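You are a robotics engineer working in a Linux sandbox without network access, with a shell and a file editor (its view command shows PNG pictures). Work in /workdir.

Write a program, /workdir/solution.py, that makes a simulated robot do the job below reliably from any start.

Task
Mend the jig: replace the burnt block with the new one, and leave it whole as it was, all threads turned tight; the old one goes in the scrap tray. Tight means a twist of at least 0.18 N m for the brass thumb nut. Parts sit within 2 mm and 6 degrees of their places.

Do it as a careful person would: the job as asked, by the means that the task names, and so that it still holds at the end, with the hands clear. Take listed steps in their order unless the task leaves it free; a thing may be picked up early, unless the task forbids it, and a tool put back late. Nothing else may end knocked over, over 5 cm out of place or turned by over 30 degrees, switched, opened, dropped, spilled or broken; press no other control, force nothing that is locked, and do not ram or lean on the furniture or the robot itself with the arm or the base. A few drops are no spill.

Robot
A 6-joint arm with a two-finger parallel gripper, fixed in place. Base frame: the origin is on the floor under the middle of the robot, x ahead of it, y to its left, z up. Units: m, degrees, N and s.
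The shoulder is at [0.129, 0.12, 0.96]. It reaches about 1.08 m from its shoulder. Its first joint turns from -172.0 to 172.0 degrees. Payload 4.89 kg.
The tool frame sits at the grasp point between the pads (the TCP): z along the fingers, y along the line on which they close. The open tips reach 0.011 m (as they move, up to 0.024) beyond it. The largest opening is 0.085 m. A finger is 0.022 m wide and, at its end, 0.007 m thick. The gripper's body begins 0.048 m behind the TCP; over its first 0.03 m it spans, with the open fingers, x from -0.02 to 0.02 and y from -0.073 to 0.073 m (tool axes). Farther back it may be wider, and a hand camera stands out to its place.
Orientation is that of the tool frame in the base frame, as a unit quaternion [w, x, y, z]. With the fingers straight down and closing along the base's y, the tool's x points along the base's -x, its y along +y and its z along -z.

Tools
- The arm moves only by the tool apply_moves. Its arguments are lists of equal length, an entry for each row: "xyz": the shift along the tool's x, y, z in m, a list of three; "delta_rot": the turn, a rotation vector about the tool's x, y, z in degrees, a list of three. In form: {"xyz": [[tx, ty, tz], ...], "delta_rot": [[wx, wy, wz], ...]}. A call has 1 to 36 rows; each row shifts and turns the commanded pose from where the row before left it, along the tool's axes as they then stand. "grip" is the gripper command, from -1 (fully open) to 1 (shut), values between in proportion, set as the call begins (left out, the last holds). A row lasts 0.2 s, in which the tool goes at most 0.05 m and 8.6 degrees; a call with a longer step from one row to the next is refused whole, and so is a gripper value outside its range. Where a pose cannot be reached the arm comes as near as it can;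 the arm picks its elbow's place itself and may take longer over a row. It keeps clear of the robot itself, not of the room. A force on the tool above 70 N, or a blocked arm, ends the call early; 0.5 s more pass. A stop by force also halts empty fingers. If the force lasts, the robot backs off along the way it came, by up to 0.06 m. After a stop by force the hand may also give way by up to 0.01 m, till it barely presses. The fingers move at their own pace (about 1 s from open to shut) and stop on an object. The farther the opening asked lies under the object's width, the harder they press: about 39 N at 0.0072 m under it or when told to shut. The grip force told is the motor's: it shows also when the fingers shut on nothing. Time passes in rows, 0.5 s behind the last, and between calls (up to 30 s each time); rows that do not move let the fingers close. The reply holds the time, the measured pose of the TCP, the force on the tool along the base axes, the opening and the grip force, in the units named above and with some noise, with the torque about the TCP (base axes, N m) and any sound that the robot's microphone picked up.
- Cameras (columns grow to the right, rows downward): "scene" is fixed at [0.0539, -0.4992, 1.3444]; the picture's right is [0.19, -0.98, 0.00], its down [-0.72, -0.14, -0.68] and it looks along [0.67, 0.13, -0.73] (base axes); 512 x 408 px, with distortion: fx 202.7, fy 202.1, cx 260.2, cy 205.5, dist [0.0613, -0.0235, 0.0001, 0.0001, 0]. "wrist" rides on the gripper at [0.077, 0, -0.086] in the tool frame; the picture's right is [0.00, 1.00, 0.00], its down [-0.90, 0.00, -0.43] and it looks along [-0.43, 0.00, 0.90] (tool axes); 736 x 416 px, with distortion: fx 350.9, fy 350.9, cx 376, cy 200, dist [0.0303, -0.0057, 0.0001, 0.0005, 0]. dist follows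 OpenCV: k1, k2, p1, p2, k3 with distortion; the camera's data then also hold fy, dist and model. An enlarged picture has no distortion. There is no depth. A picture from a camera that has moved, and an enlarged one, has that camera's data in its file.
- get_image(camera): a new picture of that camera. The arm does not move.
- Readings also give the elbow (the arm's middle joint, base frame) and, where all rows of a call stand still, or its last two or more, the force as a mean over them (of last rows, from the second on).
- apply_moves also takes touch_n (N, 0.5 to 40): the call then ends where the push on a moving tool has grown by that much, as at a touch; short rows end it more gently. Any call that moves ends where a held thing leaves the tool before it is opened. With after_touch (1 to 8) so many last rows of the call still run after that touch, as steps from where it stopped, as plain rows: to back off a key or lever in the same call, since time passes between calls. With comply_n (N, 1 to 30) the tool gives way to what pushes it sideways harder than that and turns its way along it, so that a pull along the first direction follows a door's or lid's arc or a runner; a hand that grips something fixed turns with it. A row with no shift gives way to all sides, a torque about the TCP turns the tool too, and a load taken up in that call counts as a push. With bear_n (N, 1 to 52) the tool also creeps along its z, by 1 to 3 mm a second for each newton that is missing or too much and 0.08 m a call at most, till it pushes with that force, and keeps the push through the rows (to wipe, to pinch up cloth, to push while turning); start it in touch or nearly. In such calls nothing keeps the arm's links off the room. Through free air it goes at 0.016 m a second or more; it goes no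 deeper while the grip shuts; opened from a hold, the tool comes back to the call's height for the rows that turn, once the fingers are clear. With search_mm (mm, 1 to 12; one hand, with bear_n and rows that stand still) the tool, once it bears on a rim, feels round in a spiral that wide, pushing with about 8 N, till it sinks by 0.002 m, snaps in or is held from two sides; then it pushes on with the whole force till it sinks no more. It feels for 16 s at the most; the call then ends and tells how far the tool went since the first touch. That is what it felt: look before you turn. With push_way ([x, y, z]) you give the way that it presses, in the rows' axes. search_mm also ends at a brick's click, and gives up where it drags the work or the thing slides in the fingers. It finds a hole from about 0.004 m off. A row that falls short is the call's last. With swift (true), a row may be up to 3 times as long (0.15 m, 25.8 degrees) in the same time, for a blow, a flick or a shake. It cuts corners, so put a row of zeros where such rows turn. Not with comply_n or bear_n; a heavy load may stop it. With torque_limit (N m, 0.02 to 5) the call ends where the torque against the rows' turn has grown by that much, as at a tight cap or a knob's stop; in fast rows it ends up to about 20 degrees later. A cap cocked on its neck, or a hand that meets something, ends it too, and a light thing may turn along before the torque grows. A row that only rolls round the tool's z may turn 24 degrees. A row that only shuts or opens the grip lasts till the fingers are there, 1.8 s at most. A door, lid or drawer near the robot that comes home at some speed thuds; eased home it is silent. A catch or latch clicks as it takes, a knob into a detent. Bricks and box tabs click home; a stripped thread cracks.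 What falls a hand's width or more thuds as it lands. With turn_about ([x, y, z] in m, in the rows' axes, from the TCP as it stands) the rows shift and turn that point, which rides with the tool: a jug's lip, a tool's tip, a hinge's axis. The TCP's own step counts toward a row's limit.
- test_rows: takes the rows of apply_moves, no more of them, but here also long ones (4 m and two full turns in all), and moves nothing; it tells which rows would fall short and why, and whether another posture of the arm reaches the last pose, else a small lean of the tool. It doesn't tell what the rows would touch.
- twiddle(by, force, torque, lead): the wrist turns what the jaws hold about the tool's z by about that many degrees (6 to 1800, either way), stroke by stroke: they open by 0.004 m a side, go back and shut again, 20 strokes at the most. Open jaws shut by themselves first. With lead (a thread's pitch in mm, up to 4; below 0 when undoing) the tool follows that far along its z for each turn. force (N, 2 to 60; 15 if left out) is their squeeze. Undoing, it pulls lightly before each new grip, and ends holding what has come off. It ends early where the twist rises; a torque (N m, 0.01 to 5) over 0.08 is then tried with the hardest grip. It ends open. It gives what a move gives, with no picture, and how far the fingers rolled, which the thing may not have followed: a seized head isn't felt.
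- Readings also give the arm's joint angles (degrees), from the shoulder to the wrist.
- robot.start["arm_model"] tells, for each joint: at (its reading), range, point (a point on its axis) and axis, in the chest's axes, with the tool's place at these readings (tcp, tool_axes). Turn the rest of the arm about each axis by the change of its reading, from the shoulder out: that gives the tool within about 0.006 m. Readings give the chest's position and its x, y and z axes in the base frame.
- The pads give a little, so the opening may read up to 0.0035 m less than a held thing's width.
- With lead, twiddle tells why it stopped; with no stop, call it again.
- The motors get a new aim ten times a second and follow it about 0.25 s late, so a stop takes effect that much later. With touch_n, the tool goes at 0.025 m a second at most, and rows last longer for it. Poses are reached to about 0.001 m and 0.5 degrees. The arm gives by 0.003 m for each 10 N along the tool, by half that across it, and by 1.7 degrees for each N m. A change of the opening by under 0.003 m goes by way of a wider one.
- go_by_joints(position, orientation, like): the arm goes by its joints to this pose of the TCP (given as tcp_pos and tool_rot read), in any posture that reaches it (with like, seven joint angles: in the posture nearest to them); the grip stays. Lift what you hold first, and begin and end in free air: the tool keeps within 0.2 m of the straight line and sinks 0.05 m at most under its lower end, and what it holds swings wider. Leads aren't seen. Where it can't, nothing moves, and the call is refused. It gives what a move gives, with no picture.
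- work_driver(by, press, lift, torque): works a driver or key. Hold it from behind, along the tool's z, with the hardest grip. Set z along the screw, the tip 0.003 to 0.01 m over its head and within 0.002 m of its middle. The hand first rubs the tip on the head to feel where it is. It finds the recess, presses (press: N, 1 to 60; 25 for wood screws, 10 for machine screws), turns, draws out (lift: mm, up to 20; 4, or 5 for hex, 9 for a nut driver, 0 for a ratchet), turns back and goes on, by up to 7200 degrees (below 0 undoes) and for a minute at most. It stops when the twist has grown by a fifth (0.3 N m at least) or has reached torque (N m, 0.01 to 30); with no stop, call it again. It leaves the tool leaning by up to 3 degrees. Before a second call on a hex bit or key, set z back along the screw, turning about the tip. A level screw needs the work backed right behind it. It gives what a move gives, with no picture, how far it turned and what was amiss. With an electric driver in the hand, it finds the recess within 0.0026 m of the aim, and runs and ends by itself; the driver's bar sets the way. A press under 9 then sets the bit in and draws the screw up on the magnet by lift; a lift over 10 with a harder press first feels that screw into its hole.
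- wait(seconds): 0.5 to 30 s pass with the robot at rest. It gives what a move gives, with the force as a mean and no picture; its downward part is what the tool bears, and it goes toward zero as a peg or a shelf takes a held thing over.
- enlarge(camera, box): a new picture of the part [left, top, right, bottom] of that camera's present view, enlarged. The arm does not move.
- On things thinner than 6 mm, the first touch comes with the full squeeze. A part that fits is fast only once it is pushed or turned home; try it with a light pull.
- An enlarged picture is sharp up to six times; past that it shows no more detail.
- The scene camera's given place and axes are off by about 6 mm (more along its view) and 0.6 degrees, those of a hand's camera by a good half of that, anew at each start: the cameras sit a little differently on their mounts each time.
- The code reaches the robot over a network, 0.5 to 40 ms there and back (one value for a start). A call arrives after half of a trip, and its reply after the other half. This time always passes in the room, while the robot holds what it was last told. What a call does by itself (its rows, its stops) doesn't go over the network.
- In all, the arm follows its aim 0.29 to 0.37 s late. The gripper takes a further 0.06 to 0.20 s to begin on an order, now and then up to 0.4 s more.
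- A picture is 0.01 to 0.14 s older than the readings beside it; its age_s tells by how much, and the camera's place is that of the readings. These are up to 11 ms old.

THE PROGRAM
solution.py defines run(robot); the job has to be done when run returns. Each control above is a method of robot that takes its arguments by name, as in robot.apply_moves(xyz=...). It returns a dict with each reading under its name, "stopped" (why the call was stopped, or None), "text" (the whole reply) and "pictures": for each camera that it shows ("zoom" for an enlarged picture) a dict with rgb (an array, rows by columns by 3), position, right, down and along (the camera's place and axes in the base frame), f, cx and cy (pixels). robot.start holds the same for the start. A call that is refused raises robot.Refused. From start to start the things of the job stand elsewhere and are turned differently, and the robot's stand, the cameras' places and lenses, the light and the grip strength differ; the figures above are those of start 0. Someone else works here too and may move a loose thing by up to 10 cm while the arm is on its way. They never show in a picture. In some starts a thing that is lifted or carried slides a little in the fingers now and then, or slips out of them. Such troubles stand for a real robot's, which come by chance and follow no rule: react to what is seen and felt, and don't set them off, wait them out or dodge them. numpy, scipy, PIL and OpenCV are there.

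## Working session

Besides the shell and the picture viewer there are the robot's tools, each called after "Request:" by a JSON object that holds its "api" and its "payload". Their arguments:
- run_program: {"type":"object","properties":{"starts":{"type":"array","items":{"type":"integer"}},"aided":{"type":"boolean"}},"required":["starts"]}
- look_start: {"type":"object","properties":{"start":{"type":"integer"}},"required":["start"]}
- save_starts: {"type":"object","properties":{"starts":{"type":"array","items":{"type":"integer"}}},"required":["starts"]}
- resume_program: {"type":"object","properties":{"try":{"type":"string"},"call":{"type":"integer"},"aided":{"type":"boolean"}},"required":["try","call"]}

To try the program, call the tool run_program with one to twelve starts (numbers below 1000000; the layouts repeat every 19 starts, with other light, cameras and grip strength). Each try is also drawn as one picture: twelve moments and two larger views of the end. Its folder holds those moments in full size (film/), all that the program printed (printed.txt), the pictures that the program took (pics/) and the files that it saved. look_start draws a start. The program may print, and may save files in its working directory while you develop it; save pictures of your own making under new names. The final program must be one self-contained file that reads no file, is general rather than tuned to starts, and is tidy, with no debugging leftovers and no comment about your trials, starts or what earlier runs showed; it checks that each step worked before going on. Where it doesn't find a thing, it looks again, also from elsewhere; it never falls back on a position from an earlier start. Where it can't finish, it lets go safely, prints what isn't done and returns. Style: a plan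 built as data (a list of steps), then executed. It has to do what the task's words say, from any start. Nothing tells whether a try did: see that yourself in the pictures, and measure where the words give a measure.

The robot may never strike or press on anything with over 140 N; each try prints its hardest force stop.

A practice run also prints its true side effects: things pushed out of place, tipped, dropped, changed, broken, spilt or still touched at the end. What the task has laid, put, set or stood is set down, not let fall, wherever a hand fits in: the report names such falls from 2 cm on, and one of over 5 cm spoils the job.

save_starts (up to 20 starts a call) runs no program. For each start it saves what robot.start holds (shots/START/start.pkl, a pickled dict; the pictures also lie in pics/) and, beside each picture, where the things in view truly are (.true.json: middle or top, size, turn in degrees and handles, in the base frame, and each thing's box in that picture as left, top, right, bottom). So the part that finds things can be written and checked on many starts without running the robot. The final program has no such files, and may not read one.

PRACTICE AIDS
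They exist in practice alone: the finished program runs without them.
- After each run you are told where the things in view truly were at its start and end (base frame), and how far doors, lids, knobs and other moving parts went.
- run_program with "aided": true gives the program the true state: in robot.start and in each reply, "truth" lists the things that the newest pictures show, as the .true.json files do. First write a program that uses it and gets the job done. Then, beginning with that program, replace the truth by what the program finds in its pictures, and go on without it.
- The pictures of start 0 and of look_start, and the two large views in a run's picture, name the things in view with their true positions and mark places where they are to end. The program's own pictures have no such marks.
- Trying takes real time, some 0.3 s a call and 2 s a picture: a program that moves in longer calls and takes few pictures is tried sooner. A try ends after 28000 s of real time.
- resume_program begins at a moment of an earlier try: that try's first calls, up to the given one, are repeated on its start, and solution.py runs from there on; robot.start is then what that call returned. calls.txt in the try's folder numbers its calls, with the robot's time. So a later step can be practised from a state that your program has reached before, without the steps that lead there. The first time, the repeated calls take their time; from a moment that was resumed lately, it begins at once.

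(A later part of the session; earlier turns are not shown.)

Request:
{"api": "run_program", "payload": {"starts": [0,1,3,4,6,7,9,10,11,14,15,17], "aided": true}}

```text
start 0: the program ran to its end; ended at 37 s after 39 calls; force stops 0; side effects: none; picture: runs/009_start0/film.png
truly, at the start (base frame, m): orange clamp plate middle [0.65, -0.61, 0.797], turned 180.0 degrees; new block middle [0.507, -0.483, 0.765], turned -163.0 degrees; brass thumb nut middle [0.698, -0.61, 0.81], turned -180.0 degrees; brass thumb nut middle [0.602, -0.61, 0.81], turned -180.0 degrees; scrap tray top [0.463, -0.743, 0.754], turned -177.0 degrees
truly, at the end (base frame, m): orange clamp plate middle [0.65, -0.61, 0.797], turned 180.0 degrees; new block middle [0.508, -0.484, 0.765], turned -180.0 degrees; brass thumb nut middle [0.698, -0.61, 0.81], turned -180.0 degrees; brass thumb nut middle [0.602, -0.61, 0.81], turned -180.0 degrees; scrap tray top [0.463, -0.743, 0.754], turned -177.0 degrees; scrap tray middle [0.463, -0.743, 0.765], turned -177.0 degrees
LEAF [] [ 0.65  -0.61   0.797] 180.0
LEAF [{'name': 'test jig leaflet', 'centre': [0.992, -0.725, 0.883], 'size': [0.42, 0.193, 0.265], 'yaw': 179.0, 'tilt': 0, 'foot_top_z': [0.75, 1.015]}]
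TRAY {'name': 'scrap tray', 'top': [0.463, -0.743, 0.754], 'size': [0.12, 0.1], 'yaw': -177.0} [{'name': 'scrap tray', 'top': [0.463, -0.743, 0.754], 'size': [0.12, 0.1], 'yaw': -177.0}]
NEW {'name': 'new block', 'centre': [0.507, -0.483, 0.765], 'size': [0.04, 0.024, 0.03], 'yaw': -163.0, 'tilt': 0, 'foot_top_z': [0.75, 0.779]} [{'name': 'new block', 'centre': [0.507, -0.483, 0.765], 'size': [0.04, 0.024, 0.03], 'yaw': -163.0, 'tilt': 0, 'foot_top_z': [0.75, 0.779]}]
NEW [{'name': 'new block', 'centre': [0.507, -0.483, 0.765], 'size': [0.04, 0.024, 0.03], 'yaw': -163.0, 'tilt': 0, 'foot_top_z': [0.75, 0.779]}]
NEW [{'name': 'new block', 'centre': [0.507, -0.483, 0.765], 'size': [0.04, 0.024, 0.03], 'yaw': -163.0, 'tilt': 0, 'foot_top_z': [0.75, 0.779]}]
grip       t 25.0 p [0.5068, -0.4837, 0.7832] err [-0.2 -0.7  0.2] h -162.9 tilt 0.11 F [0.17, -0.05, 0.04] T [0.02, 0.02, 0.01] w 0.0238 g 39 {} []
b4         t 26.0 p [0.5065, -0.4832, 0.8599] err [-0.5 -0.2 -0.1] h -162.9 tilt 0.16 F [-0.1, 0.4, -0.8] T [-0.01, 0.03, -0.01] w 0.0238 g 39 {} []
   REL [-0.5  0.  17.9] -163.0 0 [0.507, -0.483, 0.842]
b5         t 28.9 p [0.6497, -0.6108, 0.8603] err [-0.3 -0.8  0.3] h -179.8 tilt 0.11 F [0.1, -0.3, 0.0] T [0.01, 0.01, 0.01] w 0.0238 g 39 {} []
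   REL [-0.3 -0.2 19.3] -180.0 0 [0.65, -0.611, 0.841]
b6         t 30.6 p [0.5066, -0.4832, 0.861] err [-0.4 -0.2  1. ] h -179.7 tilt 0.11 F [0.2, 0.8, -0.5] T [0.03, 0.02, 0.0] w 0.0238 g 39 {} []
   REL [-1.4  0.2 20. ] -180.0 0 [0.508, -0.483, 0.841]
STOP stopped in row 8: the force on the tool changed by as much as was asked; the commanded pose now lies on the row's line, as far along as the tool got
b7         t 36.5 p [0.5069, -0.4825, 0.8606] err [-0.1  0.5  0.6] h -179.7 tilt 0.23 F [0.4, 0.3, 0.6] T [0.01, -0.03, 0.0] w 0.0449 g 0 {} []
   REL [-0.7 -1.5 95.6] -180.0 0 [0.508, -0.484, 0.765]

start 1: the program ran to its end; ended at 43 s after 41 calls; force stops 0; side effects: none; picture: runs/009_start1/film.png
truly, at the start (base frame, m): orange clamp plate middle [0.7, -0.56, 0.797], turned 180.0 degrees; new block middle [0.678, -0.427, 0.765], turned -108.0 degrees; brass thumb nut middle [0.748, -0.56, 0.81], turned -180.0 degrees; brass thumb nut middle [0.652, -0.56, 0.81], turned -180.0 degrees; scrap tray top [0.402, -0.604, 0.754], turned -36.0 degrees; scrap tray middle [0.402, -0.604, 0.765], turned -36.0 degrees
truly, at the end (base frame, m): orange clamp plate middle [0.7, -0.56, 0.797], turned 180.0 degrees; new block middle [0.679, -0.427, 0.765], turned 0.0 degrees; brass thumb nut middle [0.748, -0.56, 0.81], turned -180.0 degrees; brass thumb nut middle [0.652, -0.56, 0.81], turned -180.0 degrees; burnt block middle [0.7, -0.56, 0.789], turned 180.0 degrees; scrap tray top [0.402, -0.604, 0.754], turned -36.0 degrees; scrap tray middle [0.402, -0.604, 0.765], turned -36.0 degrees
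LEAF [] [ 0.7   -0.56   0.797] 180.0
LEAF [{'name': 'test jig leaflet', 'centre': [1.103, -0.632, 0.883], 'size': [0.42, 0.193, 0.265], 'yaw': -179.0, 'tilt': 0, 'foot_top_z': [0.75, 1.015]}]
TRAY {'name': 'scrap tray', 'top': [0.402, -0.604, 0.754], 'size': [0.12, 0.1], 'yaw': -36.0} [{'name': 'scrap tray', 'top': [0.402, -0.604, 0.754], 'size': [0.12, 0.1], 'yaw': -36.0}]
NEW {'name': 'new block', 'centre': [0.678, -0.427, 0.765], 'size': [0.04, 0.024, 0.03], 'yaw': -108.0, 'tilt': 0, 'foot_top_z': [0.75, 0.779]} [{'name': 'new block', 'centre': [0.678, -0.427, 0.765], 'size': [0.04, 0.024, 0.03], 'yaw': -108.0, 'tilt': 0, 'foot_top_z': [0.75, 0.779]}]
NEW [{'name': 'new block', 'centre': [0.678, -0.427, 0.765], 'size': [0.04, 0.024, 0.03], 'yaw': -108.0, 'tilt': 0, 'foot_top_z': [0.75, 0.779]}]
NEW [{'name': 'new block', 'centre': [0.678, -0.427, 0.765], 'size': [0.04, 0.024, 0.03], 'yaw': -108.0, 'tilt': 0, 'foot_top_z': [0.75, 0.779]}]
grip       t 30.7 p [0.6783, -0.4268, 0.7845] err [0.3 0.2 1.5] h 72.0 tilt 0.11 F [-0.19, -0.11, 0.02] T [0.01, -0.02, 0.0] w 0.0240 g 42 {} []
b4         t 31.7 p [0.6769, -0.4268, 0.8615] err [-1.1  0.2  1.5] h 72.0 tilt 0.26 F [-0.5, 0.2, 0.4] T [0.0, -0.01, 0.03] w 0.0240 g 42 {} []
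   REL [-0.1  0.2 19.5] -108.0 0 [0.677, -0.427, 0.842]
b5         t 35.6 p [0.7011, -0.5586, 0.8607] err [1.1 1.4 0.7] h 179.7 tilt 0.11 F [-0.57, 0.05, -0.42] T [-0.01, -0.04, 0.02] w 0.0240 g 42 {} []
   REL [ 0.1 -0.4 19.7] 0.0 0 [0.701, -0.559, 0.841]
b6         t 37.1 p [0.6776, -0.4257, 0.8624] err [-0.4  1.3  2.4] h -179.8 tilt 0.16 F [-0.7, 0.8, -0.6] T [0.04, 0.01, 0.0] w 0.0240 g 41 {} []
   REL [-0.4 -0.3 19.4] 0.0 0 [0.678, -0.426, 0.843]
STOP stopped in row 8: the force on the tool changed by as much as was asked; the commanded pose now lies on the row's line, as far along as the tool got
b7         t 42.5 p [0.6789, -0.4261, 0.8612] err [0.9 0.9 1.2] h -179.8 tilt 0.26 F [-0.4, 0.8, -0.1] T [-0.02, -0.02, 0.01] w 0.0448 g 0 {} []
   REL [ 0.3 -0.7 96.2] 0.0 0 [0.679, -0.427, 0.765]

start 3: the program ran to its end; ended at 37 s after 41 calls; force stops 0; side effects: none; picture: runs/009_start3/film.png
truly, at the start (base frame, m): orange clamp plate middle [0.785, 0.205, 0.797], turned -135.0 degrees; new block middle [0.893, 0.15, 0.765], turned 111.0 degrees; brass thumb nut middle [0.819, 0.239, 0.81], turned -135.0 degrees; brass thumb nut middle [0.751, 0.171, 0.81], turned -135.0 degrees; burnt block middle [0.785, 0.205, 0.789], turned -135.0 degrees; scrap tray top [0.614, 0.031, 0.754], turned 106.0 degrees; scrap tray middle [0.614, 0.031, 0.765], turned 106.0 degrees
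truly, at the end (base frame, m): orange clamp plate middle [0.785, 0.205, 0.797], turned -135.0 degrees; new block middle [0.892, 0.149, 0.765], turned -135.0 degrees; brass thumb nut middle [0.819, 0.239, 0.81], turned -135.0 degrees; brass thumb nut middle [0.751, 0.171, 0.81], turned -135.0 degrees; burnt block middle [0.785, 0.205, 0.789], turned -135.0 degrees; scrap tray top [0.614, 0.031, 0.754], turned 106.0 degrees; test jig leaflet middle [1.074, 0.383, 0.883], turned -140.0 degrees; scrap tray middle [0.614, 0.031, 0.765], turned 106.0 degrees
LEAF [] [0.785 0.205 0.797] 225.0
LEAF [{'name': 'test jig leaflet', 'centre': [1.074, 0.383, 0.883], 'size': [0.42, 0.193, 0.265], 'yaw': -140.0, 'tilt': 0, 'foot_top_z': [0.75, 1.015]}]
TRAY {'name': 'scrap tray', 'top': [0.614, 0.031, 0.754], 'size': [0.12, 0.1], 'yaw': 106.0} [{'name': 'scrap tray', 'top': [0.614, 0.031, 0.754], 'size': [0.12, 0.1], 'yaw': 106.0}]
NEW {'name': 'new block', 'centre': [0.893, 0.15, 0.765], 'size': [0.04, 0.024, 0.03], 'yaw': 111.0, 'tilt': 0, 'foot_top_z': [0.75, 0.779]} [{'name': 'new block', 'centre': [0.893, 0.15, 0.765], 'size': [0.04, 0.024, 0.03], 'yaw': 111.0, 'tilt': 0, 'foot_top_z': [0.75, 0.779]}]
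NEW [{'name': 'new block', 'centre': [0.893, 0.15, 0.765], 'size': [0.04, 0.024, 0.03], 'yaw': 111.0, 'tilt': 0, 'foot_top_z': [0.75, 0.779]}]
NEW [{'name': 'new block', 'centre': [0.893, 0.15, 0.765], 'size': [0.04, 0.024, 0.03], 'yaw': 111.0, 'tilt': 0, 'foot_top_z': [0.75, 0.779]}]
grip       t 25.1 p [0.8929, 0.1487, 0.7842] err [-0.1 -1.3  1.2] h 110.8 tilt 0.11 F [-0.16, -0.21, 0.16] T [-0.02, 0.03, 0.02] w 0.0242 g 40 {} []
b4         t 26.1 p [0.8925, 0.1503, 0.8609] err [-0.5  0.3  0.9] h 110.8 tilt 0.26 F [0.2, 0.4, -0.3] T [-0.02, 0.01, -0.02] w 0.0242 g 40 {} []
   REL [ 0.8 -0.1 18.9] 111.0 0 [0.892, 0.151, 0.842]
b5         t 30.0 p [0.7844, 0.2054, 0.8611] err [-0.6  0.4  1.1] h -134.8 tilt 0.11 F [0.2, -0.3, 0.3] T [-0.02, -0.01, -0.01] w 0.0242 g 40 {} []
   REL [ 0.5 -0.  19.1] -135.0 0 [0.784, 0.205, 0.842]
t: 31.5
tcp_pos: [0.8892, 0.1501, 0.8622]
tool_rot: [-0.001, -0.384, 0.923, 0.0]
contact_force: [-0.5, -0.1, 0.0]
wrist_torque: [0.01, -0.02, 0.03]
width: 0.0242
grasp_force: 39.7
joint angles: [1.1, 55.9, 0.0, 48.1, 103.8, 90.0, -44.1]
elbow: [0.4101, 0.0112, 1.1983]
joints allow a turn about the tool's z of: [220.0, -130.0]
chest position: [-0.0001, 0.0001, 0.9599]
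chest axes: [[1.0, -0.0001, 0.0], [0.0001, 1.0, 0.0], [0.0, 0.0, 1.0]]
b6         t 31.5 p [0.8892, 0.1501, 0.8622] err [-3.8  0.1  2.2] h -134.8 tilt 0.11 F [-0.5, -0.1, 0.0] T [0.01, -0.02, 0.03] w 0.0242 g 40 {} []
   REL [ 1.6  0.1 19.2] -135.0 0 [0.888, 0.149, 0.843]
STOP stopped in row 8: the force on the tool changed by as much as was asked; the commanded pose now lies on the row's line, as far along as the tool got
b7         t 36.9 p [0.8935, 0.149, 0.8601] err [ 0.5 -1.   0.1] h -134.8 tilt 0.00 F [-0.2, -0.6, -0.5] T [0.03, -0.01, -0.04] w 0.0445 g 0 {} []
   REL [ 1.1  1.1 95.1] -135.0 0 [0.892, 0.149, 0.765]

start 4: the program ran to its end; ended at 36 s after 41 calls; force stops 0; side effects: none; picture: runs/009_start4/film.png
truly, at the start (base frame, m): orange clamp plate middle [0.65, -0.56, 0.797], turned 180.0 degrees; new block middle [0.454, -0.553, 0.765], turned -138.0 degrees; brass thumb nut middle [0.698, -0.56, 0.81], turned -180.0 degrees; brass thumb nut middle [0.602, -0.56, 0.81], turned -180.0 degrees; burnt block middle [0.65, -0.56, 0.789], turned 180.0 degrees; scrap tray top [0.388, -0.656, 0.754], turned 175.0 degrees
truly, at the end (base frame, m): orange clamp plate middle [0.65, -0.56, 0.797], turned 180.0 degrees; new block middle [0.452, -0.572, 0.765], turned -137.0 degrees; brass thumb nut middle [0.698, -0.56, 0.81], turned -180.0 degrees; brass thumb nut middle [0.602, -0.56, 0.81], turned -180.0 degrees; burnt block middle [0.65, -0.56, 0.789], turned 180.0 degrees; scrap tray top [0.388, -0.656, 0.754], turned 175.0 degrees; scrap tray middle [0.388, -0.656, 0.765], turned 175.0 degrees
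oot_top_z': [0.75, 0.779]}]
NEW [{'name': 'new block', 'centre': [0.454, -0.553, 0.765], 'size': [0.04, 0.024, 0.03], 'yaw': -138.0, 'tilt': 0, 'foot_top_z': [0.75, 0.779]}]
NEW [{'name': 'new block', 'centre': [0.454, -0.553, 0.765], 'size': [0.04, 0.024, 0.03], 'yaw': -138.0, 'tilt': 0, 'foot_top_z': [0.75, 0.779]}]
grip       t 25.7 p [0.454, -0.5533, 0.7835] err [ 0.  -0.3  0.5] h 41.9 tilt 0.00 F [-0.17, -0.14, 0.11] T [0.01, -0.01, -0.02] w 0.0238 g 43 {} []
b4         t 26.7 p [0.453, -0.5527, 0.8606] err [-1.   0.3  0.6] h 41.9 tilt 0.00 F [-0.3, 0.5, 0.4] T [0.01, 0.01, -0.01] w 0.0180 g 1 {} []
   REL [ 0.5  0.9 95.6] -138.0 1 [0.454, -0.553, 0.765]
STOP stopped in row 3: the held thing left the tool; the commanded pose is now the measured one
t: 27.8
tcp_pos: [0.4878, -0.5524, 0.8586]
tool_rot: [0.0, 0.933, 0.359, 0.001]
contact_force: [1.3, 0.8, -0.6]
wrist_torque: [-0.07, 0.19, 0.0]
width: 0.0
grasp_force: 33.9
joint angles: [-63.5, 36.0, 0.0, 85.2, 121.1, 89.8, 74.5]
elbow: [0.1807, -0.2191, 1.3064]
joints allow a turn about the tool's z of: [100.0, -250.0]
chest position: [0.001, 0.0002, 0.9603]
chest axes: [[1.0, 0.0006, -0.001], [-0.0006, 1.0, -0.0001], [0.001, 0.0001, 1.0]]
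stopped in row 3: the held thing left the tool; the commanded pose is now the measured one
b5         t 30.4 p [0.4846, -0.5534, 0.8598] err [-3.2 -1.   1.2] h 179.9 tilt 0.23 F [0.7, 0.4, 0.2] T [0.03, 0.02, 0.01] w 0.0000 g 33 {} []
   REL [32.6 -1.  94.8] -138.0 0 [0.452, -0.554, 0.765]
b6         t 31.3 p [0.4524, -0.5537, 0.8589] err [-1.6 -0.7 -1.1] h 179.9 tilt 0.26 F [-0.8, 0.3, 0.2] T [0.03, -0.03, 0.01] w 0.0000 g 34 {} []
   REL [ 0.6 -0.7 93.9] -138.0 0 [0.452, -0.554, 0.765]
t: 32.4
tcp_pos: [0.4498, -0.5549, 0.8025]
tool_rot: [0.001, 0.001, 1.0, 0.001]
contact_force: [-1.4, 3.3, 15.0]
wrist_torque: [0.03, 0.01, -0.01]
width: 0.0
grasp_force: 33.2
joint angles: [-66.4, 38.2, 0.0, 91.3, 129.4, 89.9, -66.3]
elbow: [0.1708, -0.2395, 1.2952]
joints allow a turn about the tool's z of: [240.0, -100.0]
chest position: [-0.0002, 0.0003, 0.96]
chest axes: [[1.0, 0.0, 0.0003], [0.0, 1.0, -0.0004], [-0.0003, 0.0004, 1.0]]
STOP stopped in row 3: the force on the tool changed by as much as was asked; the commanded pose now lies on the row's line, as far along as the tool got
b7         t 35.8 p [0.4544, -0.5504, 0.8601] err [0.4 2.6 0.1] h 179.9 tilt 0.23 F [0.1, 0.4, -0.9] T [0.0, 0.0, 0.0] w 0.0449 g 0 {} []
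   REL [  2.4 -22.   95. ] -137.0 0 [0.452, -0.572, 0.765]

start 6: the program ran to its end; ended at 36 s after 39 calls; force stops 0; side effects: none; picture: runs/009_start6/film.png
truly, at the start (base frame, m): orange clamp plate middle [0.82, 0.24, 0.797], turned -135.0 degrees; new block middle [0.74, 0.107, 0.765], turned 51.0 degrees; brass thumb nut middle [0.854, 0.274, 0.81], turned -135.0 degrees; brass thumb nut middle [0.786, 0.206, 0.81], turned -135.0 degrees; scrap tray top [0.66, -0.016, 0.754], turned -99.0 degrees
truly, at the end (base frame, m): orange clamp plate middle [0.82, 0.24, 0.797], turned -135.0 degrees; new block middle [0.741, 0.108, 0.765], turned 45.0 degrees; brass thumb nut middle [0.854, 0.274, 0.81], turned -135.0 degrees; brass thumb nut middle [0.786, 0.206, 0.81], turned -135.0 degrees; burnt block middle [0.82, 0.24, 0.789], turned -135.0 degrees; scrap tray top [0.66, -0.016, 0.754], turned -99.0 degrees; scrap tray middle [0.66, -0.016, 0.765], turned -99.0 degrees
LEAF [] [0.82  0.24  0.797] 225.0
LEAF [{'name': 'test jig leaflet', 'centre': [1.141, 0.451, 0.883], 'size': [0.42, 0.193, 0.265], 'yaw': -130.0, 'tilt': 0, 'foot_top_z': [0.75, 1.015]}]
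TRAY {'name': 'scrap tray', 'top': [0.66, -0.016, 0.754], 'size': [0.12, 0.1], 'yaw': -99.0} [{'name': 'scrap tray', 'top': [0.66, -0.016, 0.754], 'size': [0.12, 0.1], 'yaw': -99.0}]
NEW {'name': 'new block', 'centre': [0.74, 0.107, 0.765], 'size': [0.04, 0.024, 0.03], 'yaw': 51.0, 'tilt': 0, 'foot_top_z': [0.75, 0.779]} [{'name': 'new block', 'centre': [0.74, 0.107, 0.765], 'size': [0.04, 0.024, 0.03], 'yaw': 51.0, 'tilt': 0, 'foot_top_z': [0.75, 0.779]}]
NEW [{'name': 'new block', 'centre': [0.74, 0.107, 0.765], 'size': [0.04, 0.024, 0.03], 'yaw': 51.0, 'tilt': 0, 'foot_top_z': [0.75, 0.779]}]
NEW [{'name': 'new block', 'centre': [0.74, 0.107, 0.765], 'size': [0.04, 0.024, 0.03], 'yaw': 51.0, 'tilt': 0, 'foot_top_z': [0.75, 0.779]}]
grip       t 24.4 p [0.7391, 0.1059, 0.7848] err [-0.9 -1.1  1.8] h -129.1 tilt 0.26 F [0.02, -0.18, 1.51] T [0.05, 0.02, 0.01] w 0.0240 g 41 {} []
b4         t 25.4 p [0.7406, 0.107, 0.8608] err [0.6 0.  0.8] h -129.1 tilt 0.26 F [-0.1, 0.2, -0.8] T [-0.03, 0.0, -0.02] w 0.0240 g 41 {} []
   REL [-0.9  0.3 19.8] 51.0 0 [0.741, 0.108, 0.841]
b5         t 29.4 p [0.8212, 0.2392, 0.8599] err [ 1.2 -0.8 -0.1] h -134.7 tilt 0.26 F [0.2, 0.1, -0.7] T [0.01, -0.01, 0.0] w 0.0240 g 40 {} []
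   REL [-1.  -0.  19.9] 45.0 0 [0.822, 0.24, 0.84]
b6         t 30.9 p [0.7403, 0.1065, 0.859] err [ 0.3 -0.5 -1. ] h -135.1 tilt 0.16 F [-0.2, 0.1, 0.4] T [-0.02, 0.02, 0.01] w 0.0240 g 41 {} []
   REL [-1.5  0.6 20. ] 45.0 0 [0.741, 0.108, 0.839]
STOP stopped in row 8: the force on the tool changed by as much as was asked; the commanded pose now lies on the row's line, as far along as the tool got
b7         t 36.3 p [0.74, 0.1049, 0.8593] err [ 0.  -2.1 -0.7] h -135.1 tilt 0.16 F [0.1, 0.6, -0.2] T [-0.02, -0.02, 0.03] w 0.0449 g 0 {} []
   REL [-2.8  1.7 94.3] 45.0 0 [0.741, 0.108, 0.765]

start 7: the program ran to its end; ended at 38 s after 41 calls; force stops 0; side effects: none; picture: runs/009_start7/film.png
truly, at the start (base frame, m): orange clamp plate middle [0.6, -0.56, 0.797], turned 180.0 degrees; new block middle [0.522, -0.636, 0.765], turned -124.0 degrees; brass thumb nut middle [0.648, -0.56, 0.81], turned -180.0 degrees; brass thumb nut middle [0.552, -0.56, 0.81], turned -180.0 degrees; burnt block middle [0.6, -0.56, 0.789], turned 180.0 degrees; scrap tray top [0.354, -0.526, 0.754], turned 127.0 degrees; scrap tray middle [0.354, -0.526, 0.765], turned 127.0 degrees
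truly, at the end (base frame, m): orange clamp plate middle [0.6, -0.56, 0.797], turned 180.0 degrees; new block middle [0.523, -0.636, 0.765], turned 0.0 degrees; brass thumb nut middle [0.552, -0.56, 0.81], turned -180.0 degrees; burnt block middle [0.6, -0.56, 0.789], turned 180.0 degrees; scrap tray middle [0.354, -0.526, 0.765], turned 127.0 degrees
LEAF [] [ 0.6   -0.56   0.797] 180.0
LEAF [{'name': 'test jig leaflet', 'centre': [0.977, -0.65, 0.883], 'size': [0.42, 0.193, 0.265], 'yaw': 178.0, 'tilt': 0, 'foot_top_z': [0.75, 1.015]}]
TRAY {'name': 'scrap tray', 'top': [0.354, -0.526, 0.754], 'size': [0.12, 0.1], 'yaw': 127.0} [{'name': 'scrap tray', 'top': [0.354, -0.526, 0.754], 'size': [0.12, 0.1], 'yaw': 127.0}]
NEW {'name': 'new block', 'centre': [0.522, -0.636, 0.765], 'size': [0.04, 0.024, 0.03], 'yaw': -124.0, 'tilt': 0, 'foot_top_z': [0.75, 0.779]} [{'name': 'new block', 'centre': [0.522, -0.636, 0.765], 'size': [0.04, 0.024, 0.03], 'yaw': -124.0, 'tilt': 0, 'foot_top_z': [0.75, 0.779]}]
NEW [{'name': 'new block', 'centre': [0.522, -0.636, 0.765], 'size': [0.04, 0.024, 0.03], 'yaw': -124.0, 'tilt': 0, 'foot_top_z': [0.75, 0.779]}]
NEW [{'name': 'new block', 'centre': [0.522, -0.636, 0.765], 'size': [0.04, 0.024, 0.03], 'yaw': -124.0, 'tilt': 0, 'foot_top_z': [0.75, 0.779]}]
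grip       t 26.2 p [0.5222, -0.6361, 0.7841] err [ 0.2 -0.1  1.1] h 55.9 tilt 0.11 F [0.04, -0.15, -0.08] T [0.01, 0.01, -0.01] w 0.0239 g 43 {} []
b4         t 27.2 p [0.5242, -0.6347, 0.8601] err [2.2 1.3 0.1] h 55.9 tilt 0.11 F [0.1, -0.8, -0.1] T [0.01, 0.0, 0.01] w 0.0239 g 43 {} []
   REL [-0.3 -0.  19.1] -124.0 0 [0.524, -0.635, 0.841]
b5         t 31.1 p [0.6008, -0.5597, 0.8617] err [0.8 0.3 1.7] h 180.0 tilt 0.32 F [-1.0, 0.2, -1.6] T [-0.02, -0.01, 0.0] w 0.0239 g 42 {} []
   REL [-0.3 -0.2 19.7] 0.0 0 [0.601, -0.56, 0.842]
b6         t 32.6 p [0.5224, -0.6358, 0.8604] err [0.4 0.2 0.4] h 180.0 tilt 0.11 F [0.0, 0.4, -0.4] T [0.0, 0.01, -0.02] w 0.0239 g 42 {} []
   REL [ 0.4 -0.2 22.4] 0.0 0 [0.522, -0.636, 0.838]
STOP stopped in row 7: the force on the tool changed by as much as was asked; the commanded pose now lies on the row's line, as far along as the tool got
b7         t 37.8 p [0.5227, -0.6351, 0.8605] err [0.7 0.9 0.5] h 180.0 tilt 0.11 F [-0.9, -0.8, 0.9] T [0.01, -0.01, 0.02] w 0.0447 g 0 {} []
   REL [-0.3 -1.1 95.5] 0.0 0 [0.523, -0.636, 0.765]

start 9: the program ran to its end; ended at 39 s after 41 calls; force stops 0; side effects: none; picture: runs/009_start9/film.png
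truly, at the start (base frame, m): orange clamp plate middle [0.6, -0.56, 0.797], turned 180.0 degrees; new block middle [0.604, -0.68, 0.765], turned 76.0 degrees; brass thumb nut middle [0.648, -0.56, 0.81], turned -180.0 degrees; brass thumb nut middle [0.552, -0.56, 0.81], turned -180.0 degrees; burnt block middle [0.6, -0.56, 0.789], turned 180.0 degrees; scrap tray top [0.303, -0.649, 0.754], turned 154.0 degrees; scrap tray middle [0.303, -0.649, 0.765], turned 154.0 degrees
truly, at the end (base frame, m): orange clamp plate middle [0.6, -0.56, 0.797], turned 180.0 degrees; new block middle [0.605, -0.681, 0.765], turned 180.0 degrees; brass thumb nut middle [0.648, -0.56, 0.81], turned -180.0 degrees; brass thumb nut middle [0.552, -0.56, 0.81], turned -180.0 degrees; burnt block middle [0.6, -0.56, 0.789], turned 180.0 degrees; scrap tray top [0.303, -0.649, 0.754], turned 154.0 degrees; scrap tray middle [0.303, -0.649, 0.765], turned 154.0 degrees; test jig leaflet middle [0.99, -0.687, 0.883], turned 177.0 degrees
LEAF [] [ 0.6   -0.56   0.797] 180.0
LEAF [{'name': 'test jig leaflet', 'centre': [0.99, -0.687, 0.883], 'size': [0.42, 0.193, 0.265], 'yaw': 177.0, 'tilt': 0, 'foot_top_z': [0.75, 1.015]}]
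TRAY {'name': 'scrap tray', 'top': [0.303, -0.649, 0.754], 'size': [0.12, 0.1], 'yaw': 154.0} [{'name': 'scrap tray', 'top': [0.303, -0.649, 0.754], 'size': [0.12, 0.1], 'yaw': 154.0}]
NEW {'name': 'new block', 'centre': [0.604, -0.68, 0.765], 'size': [0.04, 0.024, 0.03], 'yaw': 76.0, 'tilt': 0, 'foot_top_z': [0.75, 0.779]} [{'name': 'new block', 'centre': [0.604, -0.68, 0.765], 'size': [0.04, 0.024, 0.03], 'yaw': 76.0, 'tilt': 0, 'foot_top_z': [0.75, 0.779]}]
NEW [{'name': 'new block', 'centre': [0.604, -0.68, 0.765], 'size': [0.04, 0.024, 0.03], 'yaw': 76.0, 'tilt': 0, 'foot_top_z': [0.75, 0.779]}]
NEW [{'name': 'new block', 'centre': [0.604, -0.68, 0.765], 'size': [0.04, 0.024, 0.03], 'yaw': 76.0, 'tilt': 0, 'foot_top_z': [0.75, 0.779]}]
grip       t 26.8 p [0.6039, -0.6805, 0.7844] err [-0.1 -0.5  1.4] h 75.9 tilt 0.11 F [0.11, -0.22, -0.1] T [-0.01, 0.01, 0.01] w 0.0241 g 40 {} []
b4         t 27.8 p [0.6019, -0.6791, 0.8631] err [-2.1  0.9  3.1] h 75.9 tilt 0.11 F [-0.2, -0.1, 0.3] T [0.0, 0.02, 0.01] w 0.0241 g 39 {} []
   REL [ 0.2  0.1 20.1] 76.0 0 [0.602, -0.679, 0.843]
b5         t 31.9 p [0.5997, -0.5602, 0.8615] err [-0.3 -0.2  1.5] h 179.9 tilt 0.26 F [0.3, -0.6, -0.2] T [0.02, 0.04, -0.03] w 0.0241 g 40 {} []
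   REL [-0.2  0.2 19.5] 180.0 0 [0.6, -0.56, 0.842]
b6         t 33.4 p [0.6044, -0.6793, 0.8609] err [0.4 0.7 0.9] h 179.9 tilt 0.16 F [-1.4, 0.0, 0.2] T [0.05, -0.01, 0.0] w 0.0241 g 39 {} []
   REL [ 0.4  0.3 19.9] 180.0 0 [0.604, -0.679, 0.841]
STOP stopped in row 9: the force on the tool changed by as much as was asked; the commanded pose now lies on the row's line, as far along as the tool got
b7         t 39.1 p [0.6052, -0.6799, 0.8592] err [ 1.2  0.1 -0.8] h 179.9 tilt 0.16 F [-0.1, 0.1, -0.1] T [0.0, -0.02, 0.0] w 0.0447 g 0 {} []
   REL [ 0.4 -1.3 94.2] 180.0 0 [0.605, -0.681, 0.765]

start 10: the program ran to its end; ended at 35 s after 39 calls; force stops 0; side effects: none; picture: runs/009_start10/film.png
truly, at the start (base frame, m): orange clamp plate middle [0.82, 0.17, 0.797], turned -135.0 degrees; new block middle [0.755, 0.027, 0.765], turned -131.0 degrees; brass thumb nut middle [0.854, 0.204, 0.81], turned -135.0 degrees; brass thumb nut middle [0.786, 0.136, 0.81], turned -135.0 degrees; burnt block middle [0.82, 0.17, 0.789], turned -135.0 degrees; scrap tray top [0.611, -0.092, 0.754], turned -142.0 degrees
truly, at the end (base frame, m): orange clamp plate middle [0.82, 0.17, 0.797], turned -135.0 degrees; new block middle [0.754, 0.026, 0.765], turned -135.0 degrees; brass thumb nut middle [0.854, 0.204, 0.81], turned -135.0 degrees; brass thumb nut middle [0.786, 0.136, 0.81], turned -135.0 degrees; burnt block middle [0.82, 0.17, 0.789], turned -135.0 degrees; scrap tray top [0.611, -0.092, 0.754], turned -142.0 degrees; scrap tray middle [0.611, -0.092, 0.765], turned -142.0 degrees
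LEAF [] [0.82  0.17  0.797] 225.0
LEAF [{'name': 'test jig leaflet', 'centre': [1.172, 0.372, 0.883], 'size': [0.42, 0.193, 0.265], 'yaw': -133.0, 'tilt': 0, 'foot_top_z': [0.75, 1.015]}]
TRAY {'name': 'scrap tray', 'top': [0.611, -0.092, 0.754], 'size': [0.12, 0.1], 'yaw': -142.0} [{'name': 'scrap tray', 'top': [0.611, -0.092, 0.754], 'size': [0.12, 0.1], 'yaw': -142.0}]
NEW {'name': 'new block', 'centre': [0.755, 0.027, 0.765], 'size': [0.04, 0.024, 0.03], 'yaw': -131.0, 'tilt': 0, 'foot_top_z': [0.75, 0.779]} [{'name': 'new block', 'centre': [0.755, 0.027, 0.765], 'size': [0.04, 0.024, 0.03], 'yaw': -131.0, 'tilt': 0, 'foot_top_z': [0.75, 0.779]}]
NEW [{'name': 'new block', 'centre': [0.755, 0.027, 0.765], 'size': [0.04, 0.024, 0.03], 'yaw': -131.0, 'tilt': 0, 'foot_top_z': [0.75, 0.779]}]
NEW [{'name': 'new block', 'centre': [0.755, 0.027, 0.765], 'size': [0.04, 0.024, 0.03], 'yaw': -131.0, 'tilt': 0, 'foot_top_z': [0.75, 0.779]}]
grip       t 24.5 p [0.7552, 0.0279, 0.7836] err [0.2 0.9 0.6] h -131.0 tilt 0.16 F [-0.16, 0.2, 0.12] T [0.0, -0.01, 0.02] w 0.0240 g 34 {} []
b4         t 25.5 p [0.756, 0.0274, 0.8595] err [ 1.   0.4 -0.5] h -131.0 tilt 0.16 F [-0.5, -0.1, -0.2] T [0.02, 0.01, -0.01] w 0.0240 g 34 {} []
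   REL [ 0.4 -0.3 18.5] -131.0 0 [0.756, 0.027, 0.841]
b5         t 27.9 p [0.8198, 0.1693, 0.8599] err [-0.2 -0.7 -0.1] h -134.8 tilt 0.11 F [-0.1, -0.3, -0.3] T [0.02, -0.01, -0.02] w 0.0240 g 34 {} []
   REL [ 0.8  0.3 18.9] -135.0 0 [0.819, 0.169, 0.841]
b6         t 29.5 p [0.7548, 0.0261, 0.8606] err [-0.2 -0.9  0.6] h -134.8 tilt 0.26 F [-0.2, -0.3, -0.3] T [0.01, -0.01, 0.02] w 0.0240 g 34 {} []
   REL [ 0.7  0.4 18.6] -135.0 0 [0.754, 0.026, 0.842]
STOP stopped in row 8: the force on the tool changed by as much as was asked; the commanded pose now lies on the row's line, as far along as the tool got
b7         t 35.4 p [0.7546, 0.0269, 0.8593] err [-0.4 -0.1 -0.7] h -134.8 tilt 0.26 F [-0.1, -0.2, 0.1] T [-0.02, -0.03, 0.02] w 0.0445 g 0 {} []
   REL [ 1.5 -0.2 94.3] -135.0 0 [0.754, 0.026, 0.765]

start 11: the program ran to its end; ended at 39 s after 41 calls; force stops 0; side effects: none; picture: runs/009_start11/film.png
truly, at the start (base frame, m): orange clamp plate middle [0.75, -0.51, 0.797], turned 180.0 degrees; new block middle [0.614, -0.46, 0.765], turned -81.0 degrees; brass thumb nut middle [0.798, -0.51, 0.81], turned -180.0 degrees; brass thumb nut middle [0.702, -0.51, 0.81], turned -180.0 degrees; burnt block middle [0.75, -0.51, 0.789], turned 180.0 degrees; scrap tray top [0.481, -0.563, 0.754], turned -159.0 degrees; scrap tray middle [0.481, -0.563, 0.765], turned -159.0 degrees
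truly, at the end (base frame, m): orange clamp plate middle [0.75, -0.51, 0.797], turned 180.0 degrees; new block middle [0.615, -0.46, 0.765], turned 0.0 degrees; brass thumb nut middle [0.798, -0.51, 0.81], turned -180.0 degrees; brass thumb nut middle [0.702, -0.51, 0.81], turned -180.0 degrees; burnt block middle [0.75, -0.51, 0.789], turned 180.0 degrees; scrap tray top [0.481, -0.563, 0.754], turned -159.0 degrees; scrap tray middle [0.481, -0.563, 0.765], turned -159.0 degrees
LEAF [] [ 0.75  -0.51   0.797] 180.0
LEAF [{'name': 'test jig leaflet', 'centre': [1.091, -0.598, 0.883], 'size': [0.42, 0.193, 0.265], 'yaw': 180.0, 'tilt': 0, 'foot_top_z': [0.75, 1.015]}]
TRAY {'name': 'scrap tray', 'top': [0.481, -0.563, 0.754], 'size': [0.12, 0.1], 'yaw': -159.0} [{'name': 'scrap tray', 'top': [0.481, -0.563, 0.754], 'size': [0.12, 0.1], 'yaw': -159.0}]
NEW {'name': 'new block', 'centre': [0.614, -0.46, 0.765], 'size': [0.04, 0.024, 0.03], 'yaw': -81.0, 'tilt': 0, 'foot_top_z': [0.75, 0.779]} [{'name': 'new block', 'centre': [0.614, -0.46, 0.765], 'size': [0.04, 0.024, 0.03], 'yaw': -81.0, 'tilt': 0, 'foot_top_z': [0.75, 0.779]}]
NEW [{'name': 'new block', 'centre': [0.614, -0.46, 0.765], 'size': [0.04, 0.024, 0.03], 'yaw': -81.0, 'tilt': 0, 'foot_top_z': [0.75, 0.779]}]
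NEW [{'name': 'new block', 'centre': [0.614, -0.46, 0.765], 'size': [0.04, 0.024, 0.03], 'yaw': -81.0, 'tilt': 0, 'foot_top_z': [0.75, 0.779]}]
grip       t 26.3 p [0.6155, -0.4588, 0.7849] err [1.5 1.2 1.9] h 98.9 tilt 0.23 F [-0.23, -0.01, 0.24] T [0.03, 0.0, -0.04] w 0.0244 g 29 {} []
b4         t 27.4 p [0.6137, -0.4592, 0.8603] err [-0.3  0.8  0.3] h 98.9 tilt 0.16 F [-0.6, -0.2, -0.3] T [0.0, 0.0, -0.01] w 0.0244 g 29 {} []
   REL [-0.8  0.2 20.3] -81.0 0 [0.614, -0.46, 0.84]
b5         t 31.4 p [0.7501, -0.5109, 0.8618] err [ 0.1 -0.9  1.8] h -179.9 tilt 0.16 F [0.0, -0.18, 0.02] T [-0.03, -0.02, -0.01] w 0.0244 g 28 {} []
   REL [-0.9 -0.1 20.8] 0.0 0 [0.751, -0.511, 0.841]
b6         t 32.9 p [0.6118, -0.46, 0.8592] err [-2.2  0.  -0.8] h -179.9 tilt 0.26 F [0.3, 0.7, 0.1] T [-0.03, 0.0, 0.02] w 0.0244 g 29 {} []
   REL [-1.1  0.  20.2] 0.0 0 [0.613, -0.46, 0.839]
STOP stopped in row 9: the force on the tool changed by as much as was asked; the commanded pose now lies on the row's line, as far along as the tool got
b7         t 38.6 p [0.6159, -0.4607, 0.8589] err [ 1.9 -0.7 -1.1] h -179.9 tilt 0.16 F [-0.6, -0.6, 0.7] T [-0.02, 0.01, -0.01] w 0.0447 g 0 {} []
   REL [ 1.1  0.9 93.9] 0.0 0 [0.615, -0.46, 0.765]

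start 14: the program ran to its end; ended at 40 s after 41 calls; force stops 0; side effects: none; picture: runs/009_start14/film.png
truly, at the start (base frame, m): orange clamp plate middle [0.6, -0.61, 0.797], turned 180.0 degrees; new block middle [0.375, -0.676, 0.765], turned -55.0 degrees; brass thumb nut middle [0.648, -0.61, 0.81], turned -180.0 degrees; brass thumb nut middle [0.552, -0.61, 0.81], turned -180.0 degrees; burnt block middle [0.6, -0.61, 0.789], turned 180.0 degrees; scrap tray top [0.434, -0.49, 0.754], turned 61.0 degrees; scrap tray middle [0.434, -0.49, 0.765], turned 61.0 degrees
truly, at the end (base frame, m): orange clamp plate middle [0.6, -0.61, 0.797], turned 180.0 degrees; new block middle [0.375, -0.677, 0.765], turned 0.0 degrees; brass thumb nut middle [0.648, -0.61, 0.81], turned -180.0 degrees; brass thumb nut middle [0.552, -0.61, 0.81], turned -180.0 degrees; burnt block middle [0.6, -0.61, 0.789], turned 180.0 degrees; scrap tray top [0.434, -0.49, 0.754], turned 61.0 degrees; scrap tray middle [0.434, -0.49, 0.765], turned 61.0 degrees
LEAF [] [ 0.6   -0.61   0.797] 180.0
LEAF [{'name': 'test jig leaflet', 'centre': [0.968, -0.717, 0.883], 'size': [0.42, 0.193, 0.265], 'yaw': -176.0, 'tilt': 0, 'foot_top_z': [0.75, 1.015]}]
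TRAY {'name': 'scrap tray', 'top': [0.434, -0.49, 0.754], 'size': [0.12, 0.1], 'yaw': 61.0} [{'name': 'scrap tray', 'top': [0.434, -0.49, 0.754], 'size': [0.12, 0.1], 'yaw': 61.0}]
NEW {'name': 'new block', 'centre': [0.375, -0.676, 0.765], 'size': [0.04, 0.024, 0.03], 'yaw': -55.0, 'tilt': 0, 'foot_top_z': [0.75, 0.779]} [{'name': 'new block', 'centre': [0.375, -0.676, 0.765], 'size': [0.04, 0.024, 0.03], 'yaw': -55.0, 'tilt': 0, 'foot_top_z': [0.75, 0.779]}]
NEW [{'name': 'new block', 'centre': [0.375, -0.676, 0.765], 'size': [0.04, 0.024, 0.03], 'yaw': -55.0, 'tilt': 0, 'foot_top_z': [0.75, 0.779]}]
NEW [{'name': 'new block', 'centre': [0.375, -0.676, 0.765], 'size': [0.04, 0.024, 0.03], 'yaw': -55.0, 'tilt': 0, 'foot_top_z': [0.75, 0.779]}]
grip       t 27.7 p [0.3734, -0.676, 0.7837] err [-1.6  0.   0.7] h 125.2 tilt 0.16 F [0.22, -0.03, 0.0] T [0.01, -0.01, -0.01] w 0.0242 g 34 {} []
b4         t 28.8 p [0.3762, -0.6736, 0.8603] err [1.2 2.4 0.3] h 125.2 tilt 0.16 F [0.1, -0.6, -0.4] T [-0.01, -0.01, 0.0] w 0.0242 g 34 {} []
   REL [-0.2 -0.4 19.3] -55.0 0 [0.376, -0.674, 0.841]
b5         t 32.9 p [0.6006, -0.6107, 0.86] err [ 0.6 -0.7  0. ] h -179.9 tilt 0.23 F [-0.8, 0.6, 1.1] T [0.0, -0.02, -0.02] w 0.0242 g 34 {} []
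   REL [-0.4 -0.4 19. ] 0.0 0 [0.601, -0.611, 0.841]
b6         t 34.8 p [0.3764, -0.6765, 0.8596] err [ 1.4 -0.5 -0.4] h 180.0 tilt 0.26 F [0.4, 0.6, -0.5] T [-0.02, -0.01, 0.0] w 0.0242 g 33 {} []
   REL [-0.6  0.4 18.6] 0.0 0 [0.377, -0.676, 0.841]
STOP stopped in row 8: the force on the tool changed by as much as was asked; the commanded pose now lies on the row's line, as far along as the tool got
b7         t 40.4 p [0.3761, -0.674, 0.8613] err [1.1 2.  1.3] h 180.0 tilt 0.11 F [-0.3, 1.0, -0.8] T [-0.01, 0.0, 0.03] w 0.0449 g 0 {} []
   REL [ 1.1 -3.2 96.3] 0.0 0 [0.375, -0.677, 0.765]

start 15: the program ran to its end; ended at 41 s after 41 calls; force stops 0; side effects: none; picture: runs/009_start15/film.png
truly, at the start (base frame, m): orange clamp plate middle [0.65, -0.56, 0.797], turned 180.0 degrees; new block middle [0.476, -0.659, 0.765], turned -133.0 degrees; brass thumb nut middle [0.698, -0.56, 0.81], turned -180.0 degrees; brass thumb nut middle [0.602, -0.56, 0.81], turned -180.0 degrees; burnt block middle [0.65, -0.56, 0.789], turned 180.0 degrees; scrap tray top [0.482, -0.466, 0.754], turned -112.0 degrees; scrap tray middle [0.482, -0.466, 0.765], turned -112.0 degrees
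truly, at the end (base frame, m): orange clamp plate middle [0.65, -0.56, 0.797], turned 180.0 degrees; new block middle [0.476, -0.66, 0.765], turned 0.0 degrees; brass thumb nut middle [0.698, -0.56, 0.81], turned -180.0 degrees; brass thumb nut middle [0.602, -0.56, 0.81], turned -180.0 degrees; burnt block middle [0.65, -0.56, 0.789], turned 180.0 degrees; scrap tray top [0.482, -0.466, 0.754], turned -112.0 degrees; scrap tray middle [0.482, -0.466, 0.765], turned -112.0 degrees
LEAF [] [ 0.65  -0.56   0.797] 180.0
LEAF [{'name': 'test jig leaflet', 'centre': [1.008, -0.64, 0.883], 'size': [0.42, 0.193, 0.265], 'yaw': -175.0, 'tilt': 0, 'foot_top_z': [0.75, 1.015]}]
TRAY {'name': 'scrap tray', 'top': [0.482, -0.466, 0.754], 'size': [0.12, 0.1], 'yaw': -112.0} [{'name': 'scrap tray', 'top': [0.482, -0.466, 0.754], 'size': [0.12, 0.1], 'yaw': -112.0}]
NEW {'name': 'new block', 'centre': [0.476, -0.659, 0.765], 'size': [0.04, 0.024, 0.03], 'yaw': -133.0, 'tilt': 0, 'foot_top_z': [0.75, 0.779]} [{'name': 'new block', 'centre': [0.476, -0.659, 0.765], 'size': [0.04, 0.024, 0.03], 'yaw': -133.0, 'tilt': 0, 'foot_top_z': [0.75, 0.779]}]
NEW [{'name': 'new block', 'centre': [0.476, -0.659, 0.765], 'size': [0.04, 0.024, 0.03], 'yaw': -133.0, 'tilt': 0, 'foot_top_z': [0.75, 0.779]}]
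NEW [{'name': 'new block', 'centre': [0.476, -0.659, 0.765], 'size': [0.04, 0.024, 0.03], 'yaw': -133.0, 'tilt': 0, 'foot_top_z': [0.75, 0.779]}]
grip       t 26.0 p [0.4774, -0.6593, 0.7821] err [ 1.4 -0.3 -0.9] h 47.1 tilt 0.00 F [-0.01, 0.0, 0.16] T [-0.01, -0.01, -0.02] w 0.0238 g 40 {} []
b4         t 27.1 p [0.4767, -0.6601, 0.8601] err [ 0.7 -1.1  0.1] h 47.1 tilt 0.11 F [0.7, 0.1, -0.6] T [-0.04, -0.02, 0.0] w 0.0238 g 40 {} []
   REL [-1.2  0.1 17.1] -133.0 0 [0.476, -0.661, 0.843]
b5         t 31.7 p [0.6502, -0.5604, 0.8601] err [ 0.2 -0.4  0.1] h 179.9 tilt 0.32 F [-0.6, 0.3, 0.1] T [0.01, 0.03, 0.02] w 0.0238 g 40 {} []
   REL [-0.7  0.5 17.1] 0.0 0 [0.651, -0.56, 0.843]
b6         t 34.5 p [0.476, -0.6587, 0.8609] err [0.  0.3 0.9] h 179.9 tilt 0.36 F [0.9, 0.1, -0.7] T [0.0, -0.01, 0.01] w 0.0238 g 40 {} []
   REL [-1.1 -0.3 16.9] 0.0 0 [0.477, -0.659, 0.844]
STOP stopped in row 9: the force on the tool changed by as much as was asked; the commanded pose now lies on the row's line, as far along as the tool got
b7         t 41.1 p [0.4743, -0.658, 0.8601] err [-1.7  1.   0.1] h 179.9 tilt 0.23 F [-0.3, 0.1, 0.4] T [0.03, 0.02, 0.01] w 0.0448 g 0 {} []
   REL [-2.1 -2.  95.1] 0.0 0 [0.476, -0.66, 0.765]

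start 17: the program ran to its end; ended at 39 s after 41 calls; force stops 0; side effects: none; picture: runs/009_start17/film.png
truly, at the start (base frame, m): orange clamp plate middle [0.6, -0.51, 0.797], turned 180.0 degrees; new block middle [0.545, -0.417, 0.765], turned 64.0 degrees; brass thumb nut middle [0.648, -0.51, 0.81], turned -180.0 degrees; brass thumb nut middle [0.552, -0.51, 0.81], turned -180.0 degrees; burnt block middle [0.6, -0.51, 0.789], turned 180.0 degrees; scrap tray top [0.26, -0.587, 0.754], turned -167.0 degrees; scrap tray middle [0.26, -0.587, 0.765], turned -167.0 degrees
truly, at the end (base frame, m): orange clamp plate middle [0.6, -0.51, 0.797], turned 180.0 degrees; new block middle [0.544, -0.417, 0.765], turned -180.0 degrees; brass thumb nut middle [0.648, -0.51, 0.81], turned -180.0 degrees; brass thumb nut middle [0.552, -0.51, 0.81], turned -180.0 degrees; burnt block middle [0.6, -0.51, 0.789], turned 180.0 degrees; scrap tray top [0.26, -0.587, 0.754], turned -167.0 degrees; scrap tray middle [0.26, -0.587, 0.765], turned -167.0 degrees
LEAF [] [ 0.6   -0.51   0.797] 180.0
LEAF [{'name': 'test jig leaflet', 'centre': [0.997, -0.578, 0.883], 'size': [0.42, 0.193, 0.265], 'yaw': -179.0, 'tilt': 0, 'foot_top_z': [0.75, 1.015]}]
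TRAY {'name': 'scrap tray', 'top': [0.26, -0.587, 0.754], 'size': [0.12, 0.1], 'yaw': -167.0} [{'name': 'scrap tray', 'top': [0.26, -0.587, 0.754], 'size': [0.12, 0.1], 'yaw': -167.0}]
NEW {'name': 'new block', 'centre': [0.545, -0.417, 0.765], 'size': [0.04, 0.024, 0.03], 'yaw': 64.0, 'tilt': 0, 'foot_top_z': [0.75, 0.779]} [{'name': 'new block', 'centre': [0.545, -0.417, 0.765], 'size': [0.04, 0.024, 0.03], 'yaw': 64.0, 'tilt': 0, 'foot_top_z': [0.75, 0.779]}]
NEW [{'name': 'new block', 'centre': [0.545, -0.417, 0.765], 'size': [0.04, 0.024, 0.03], 'yaw': 64.0, 'tilt': 0, 'foot_top_z': [0.75, 0.779]}]
NEW [{'name': 'new block', 'centre': [0.545, -0.417, 0.765], 'size': [0.04, 0.024, 0.03], 'yaw': 64.0, 'tilt': 0, 'foot_top_z': [0.75, 0.779]}]
grip       t 27.6 p [0.5454, -0.4184, 0.7835] err [ 0.4 -1.4  0.5] h 64.2 tilt 0.11 F [0.1, 0.06, -0.01] T [0.0, 0.01, 0.02] w 0.0238 g 37 {} []
b4         t 28.6 p [0.545, -0.4167, 0.861] err [0.  0.3 1. ] h 64.2 tilt 0.11 F [0.9, 0.6, -0.4] T [0.0, 0.03, 0.0] w 0.0238 g 37 {} []
   REL [ 0.6 -0.3 19. ] 64.0 0 [0.545, -0.416, 0.842]
b5         t 32.5 p [0.6006, -0.5113, 0.861] err [ 0.6 -1.3  1. ] h -179.8 tilt 0.11 F [0.7, -0.5, 0.0] T [-0.05, -0.04, 0.02] w 0.0238 g 37 {} []
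   REL [ 0.6  0.3 21. ] -180.0 1 [0.6, -0.511, 0.84]
b6         t 34.0 p [0.544, -0.4177, 0.8609] err [-1.  -0.7  0.9] h -179.8 tilt 0.16 F [0.5, -0.1, 0.1] T [-0.01, 0.01, 0.03] w 0.0238 g 37 {} []
   REL [ 1.   0.7 21.9] -180.0 1 [0.543, -0.417, 0.839]
STOP stopped in row 7: the force on the tool changed by as much as was asked; the commanded pose now lies on the row's line, as far along as the tool got
b7         t 39.3 p [0.5446, -0.4161, 0.8569] err [-0.4  0.9 -3.1] h -179.8 tilt 0.11 F [-0.8, -0.3, 0.0] T [0.01, 0.01, -0.01] w 0.0449 g 0 {} []
   REL [ 0.4 -0.9 91.9] -180.0 0 [0.544, -0.417, 0.765]
```

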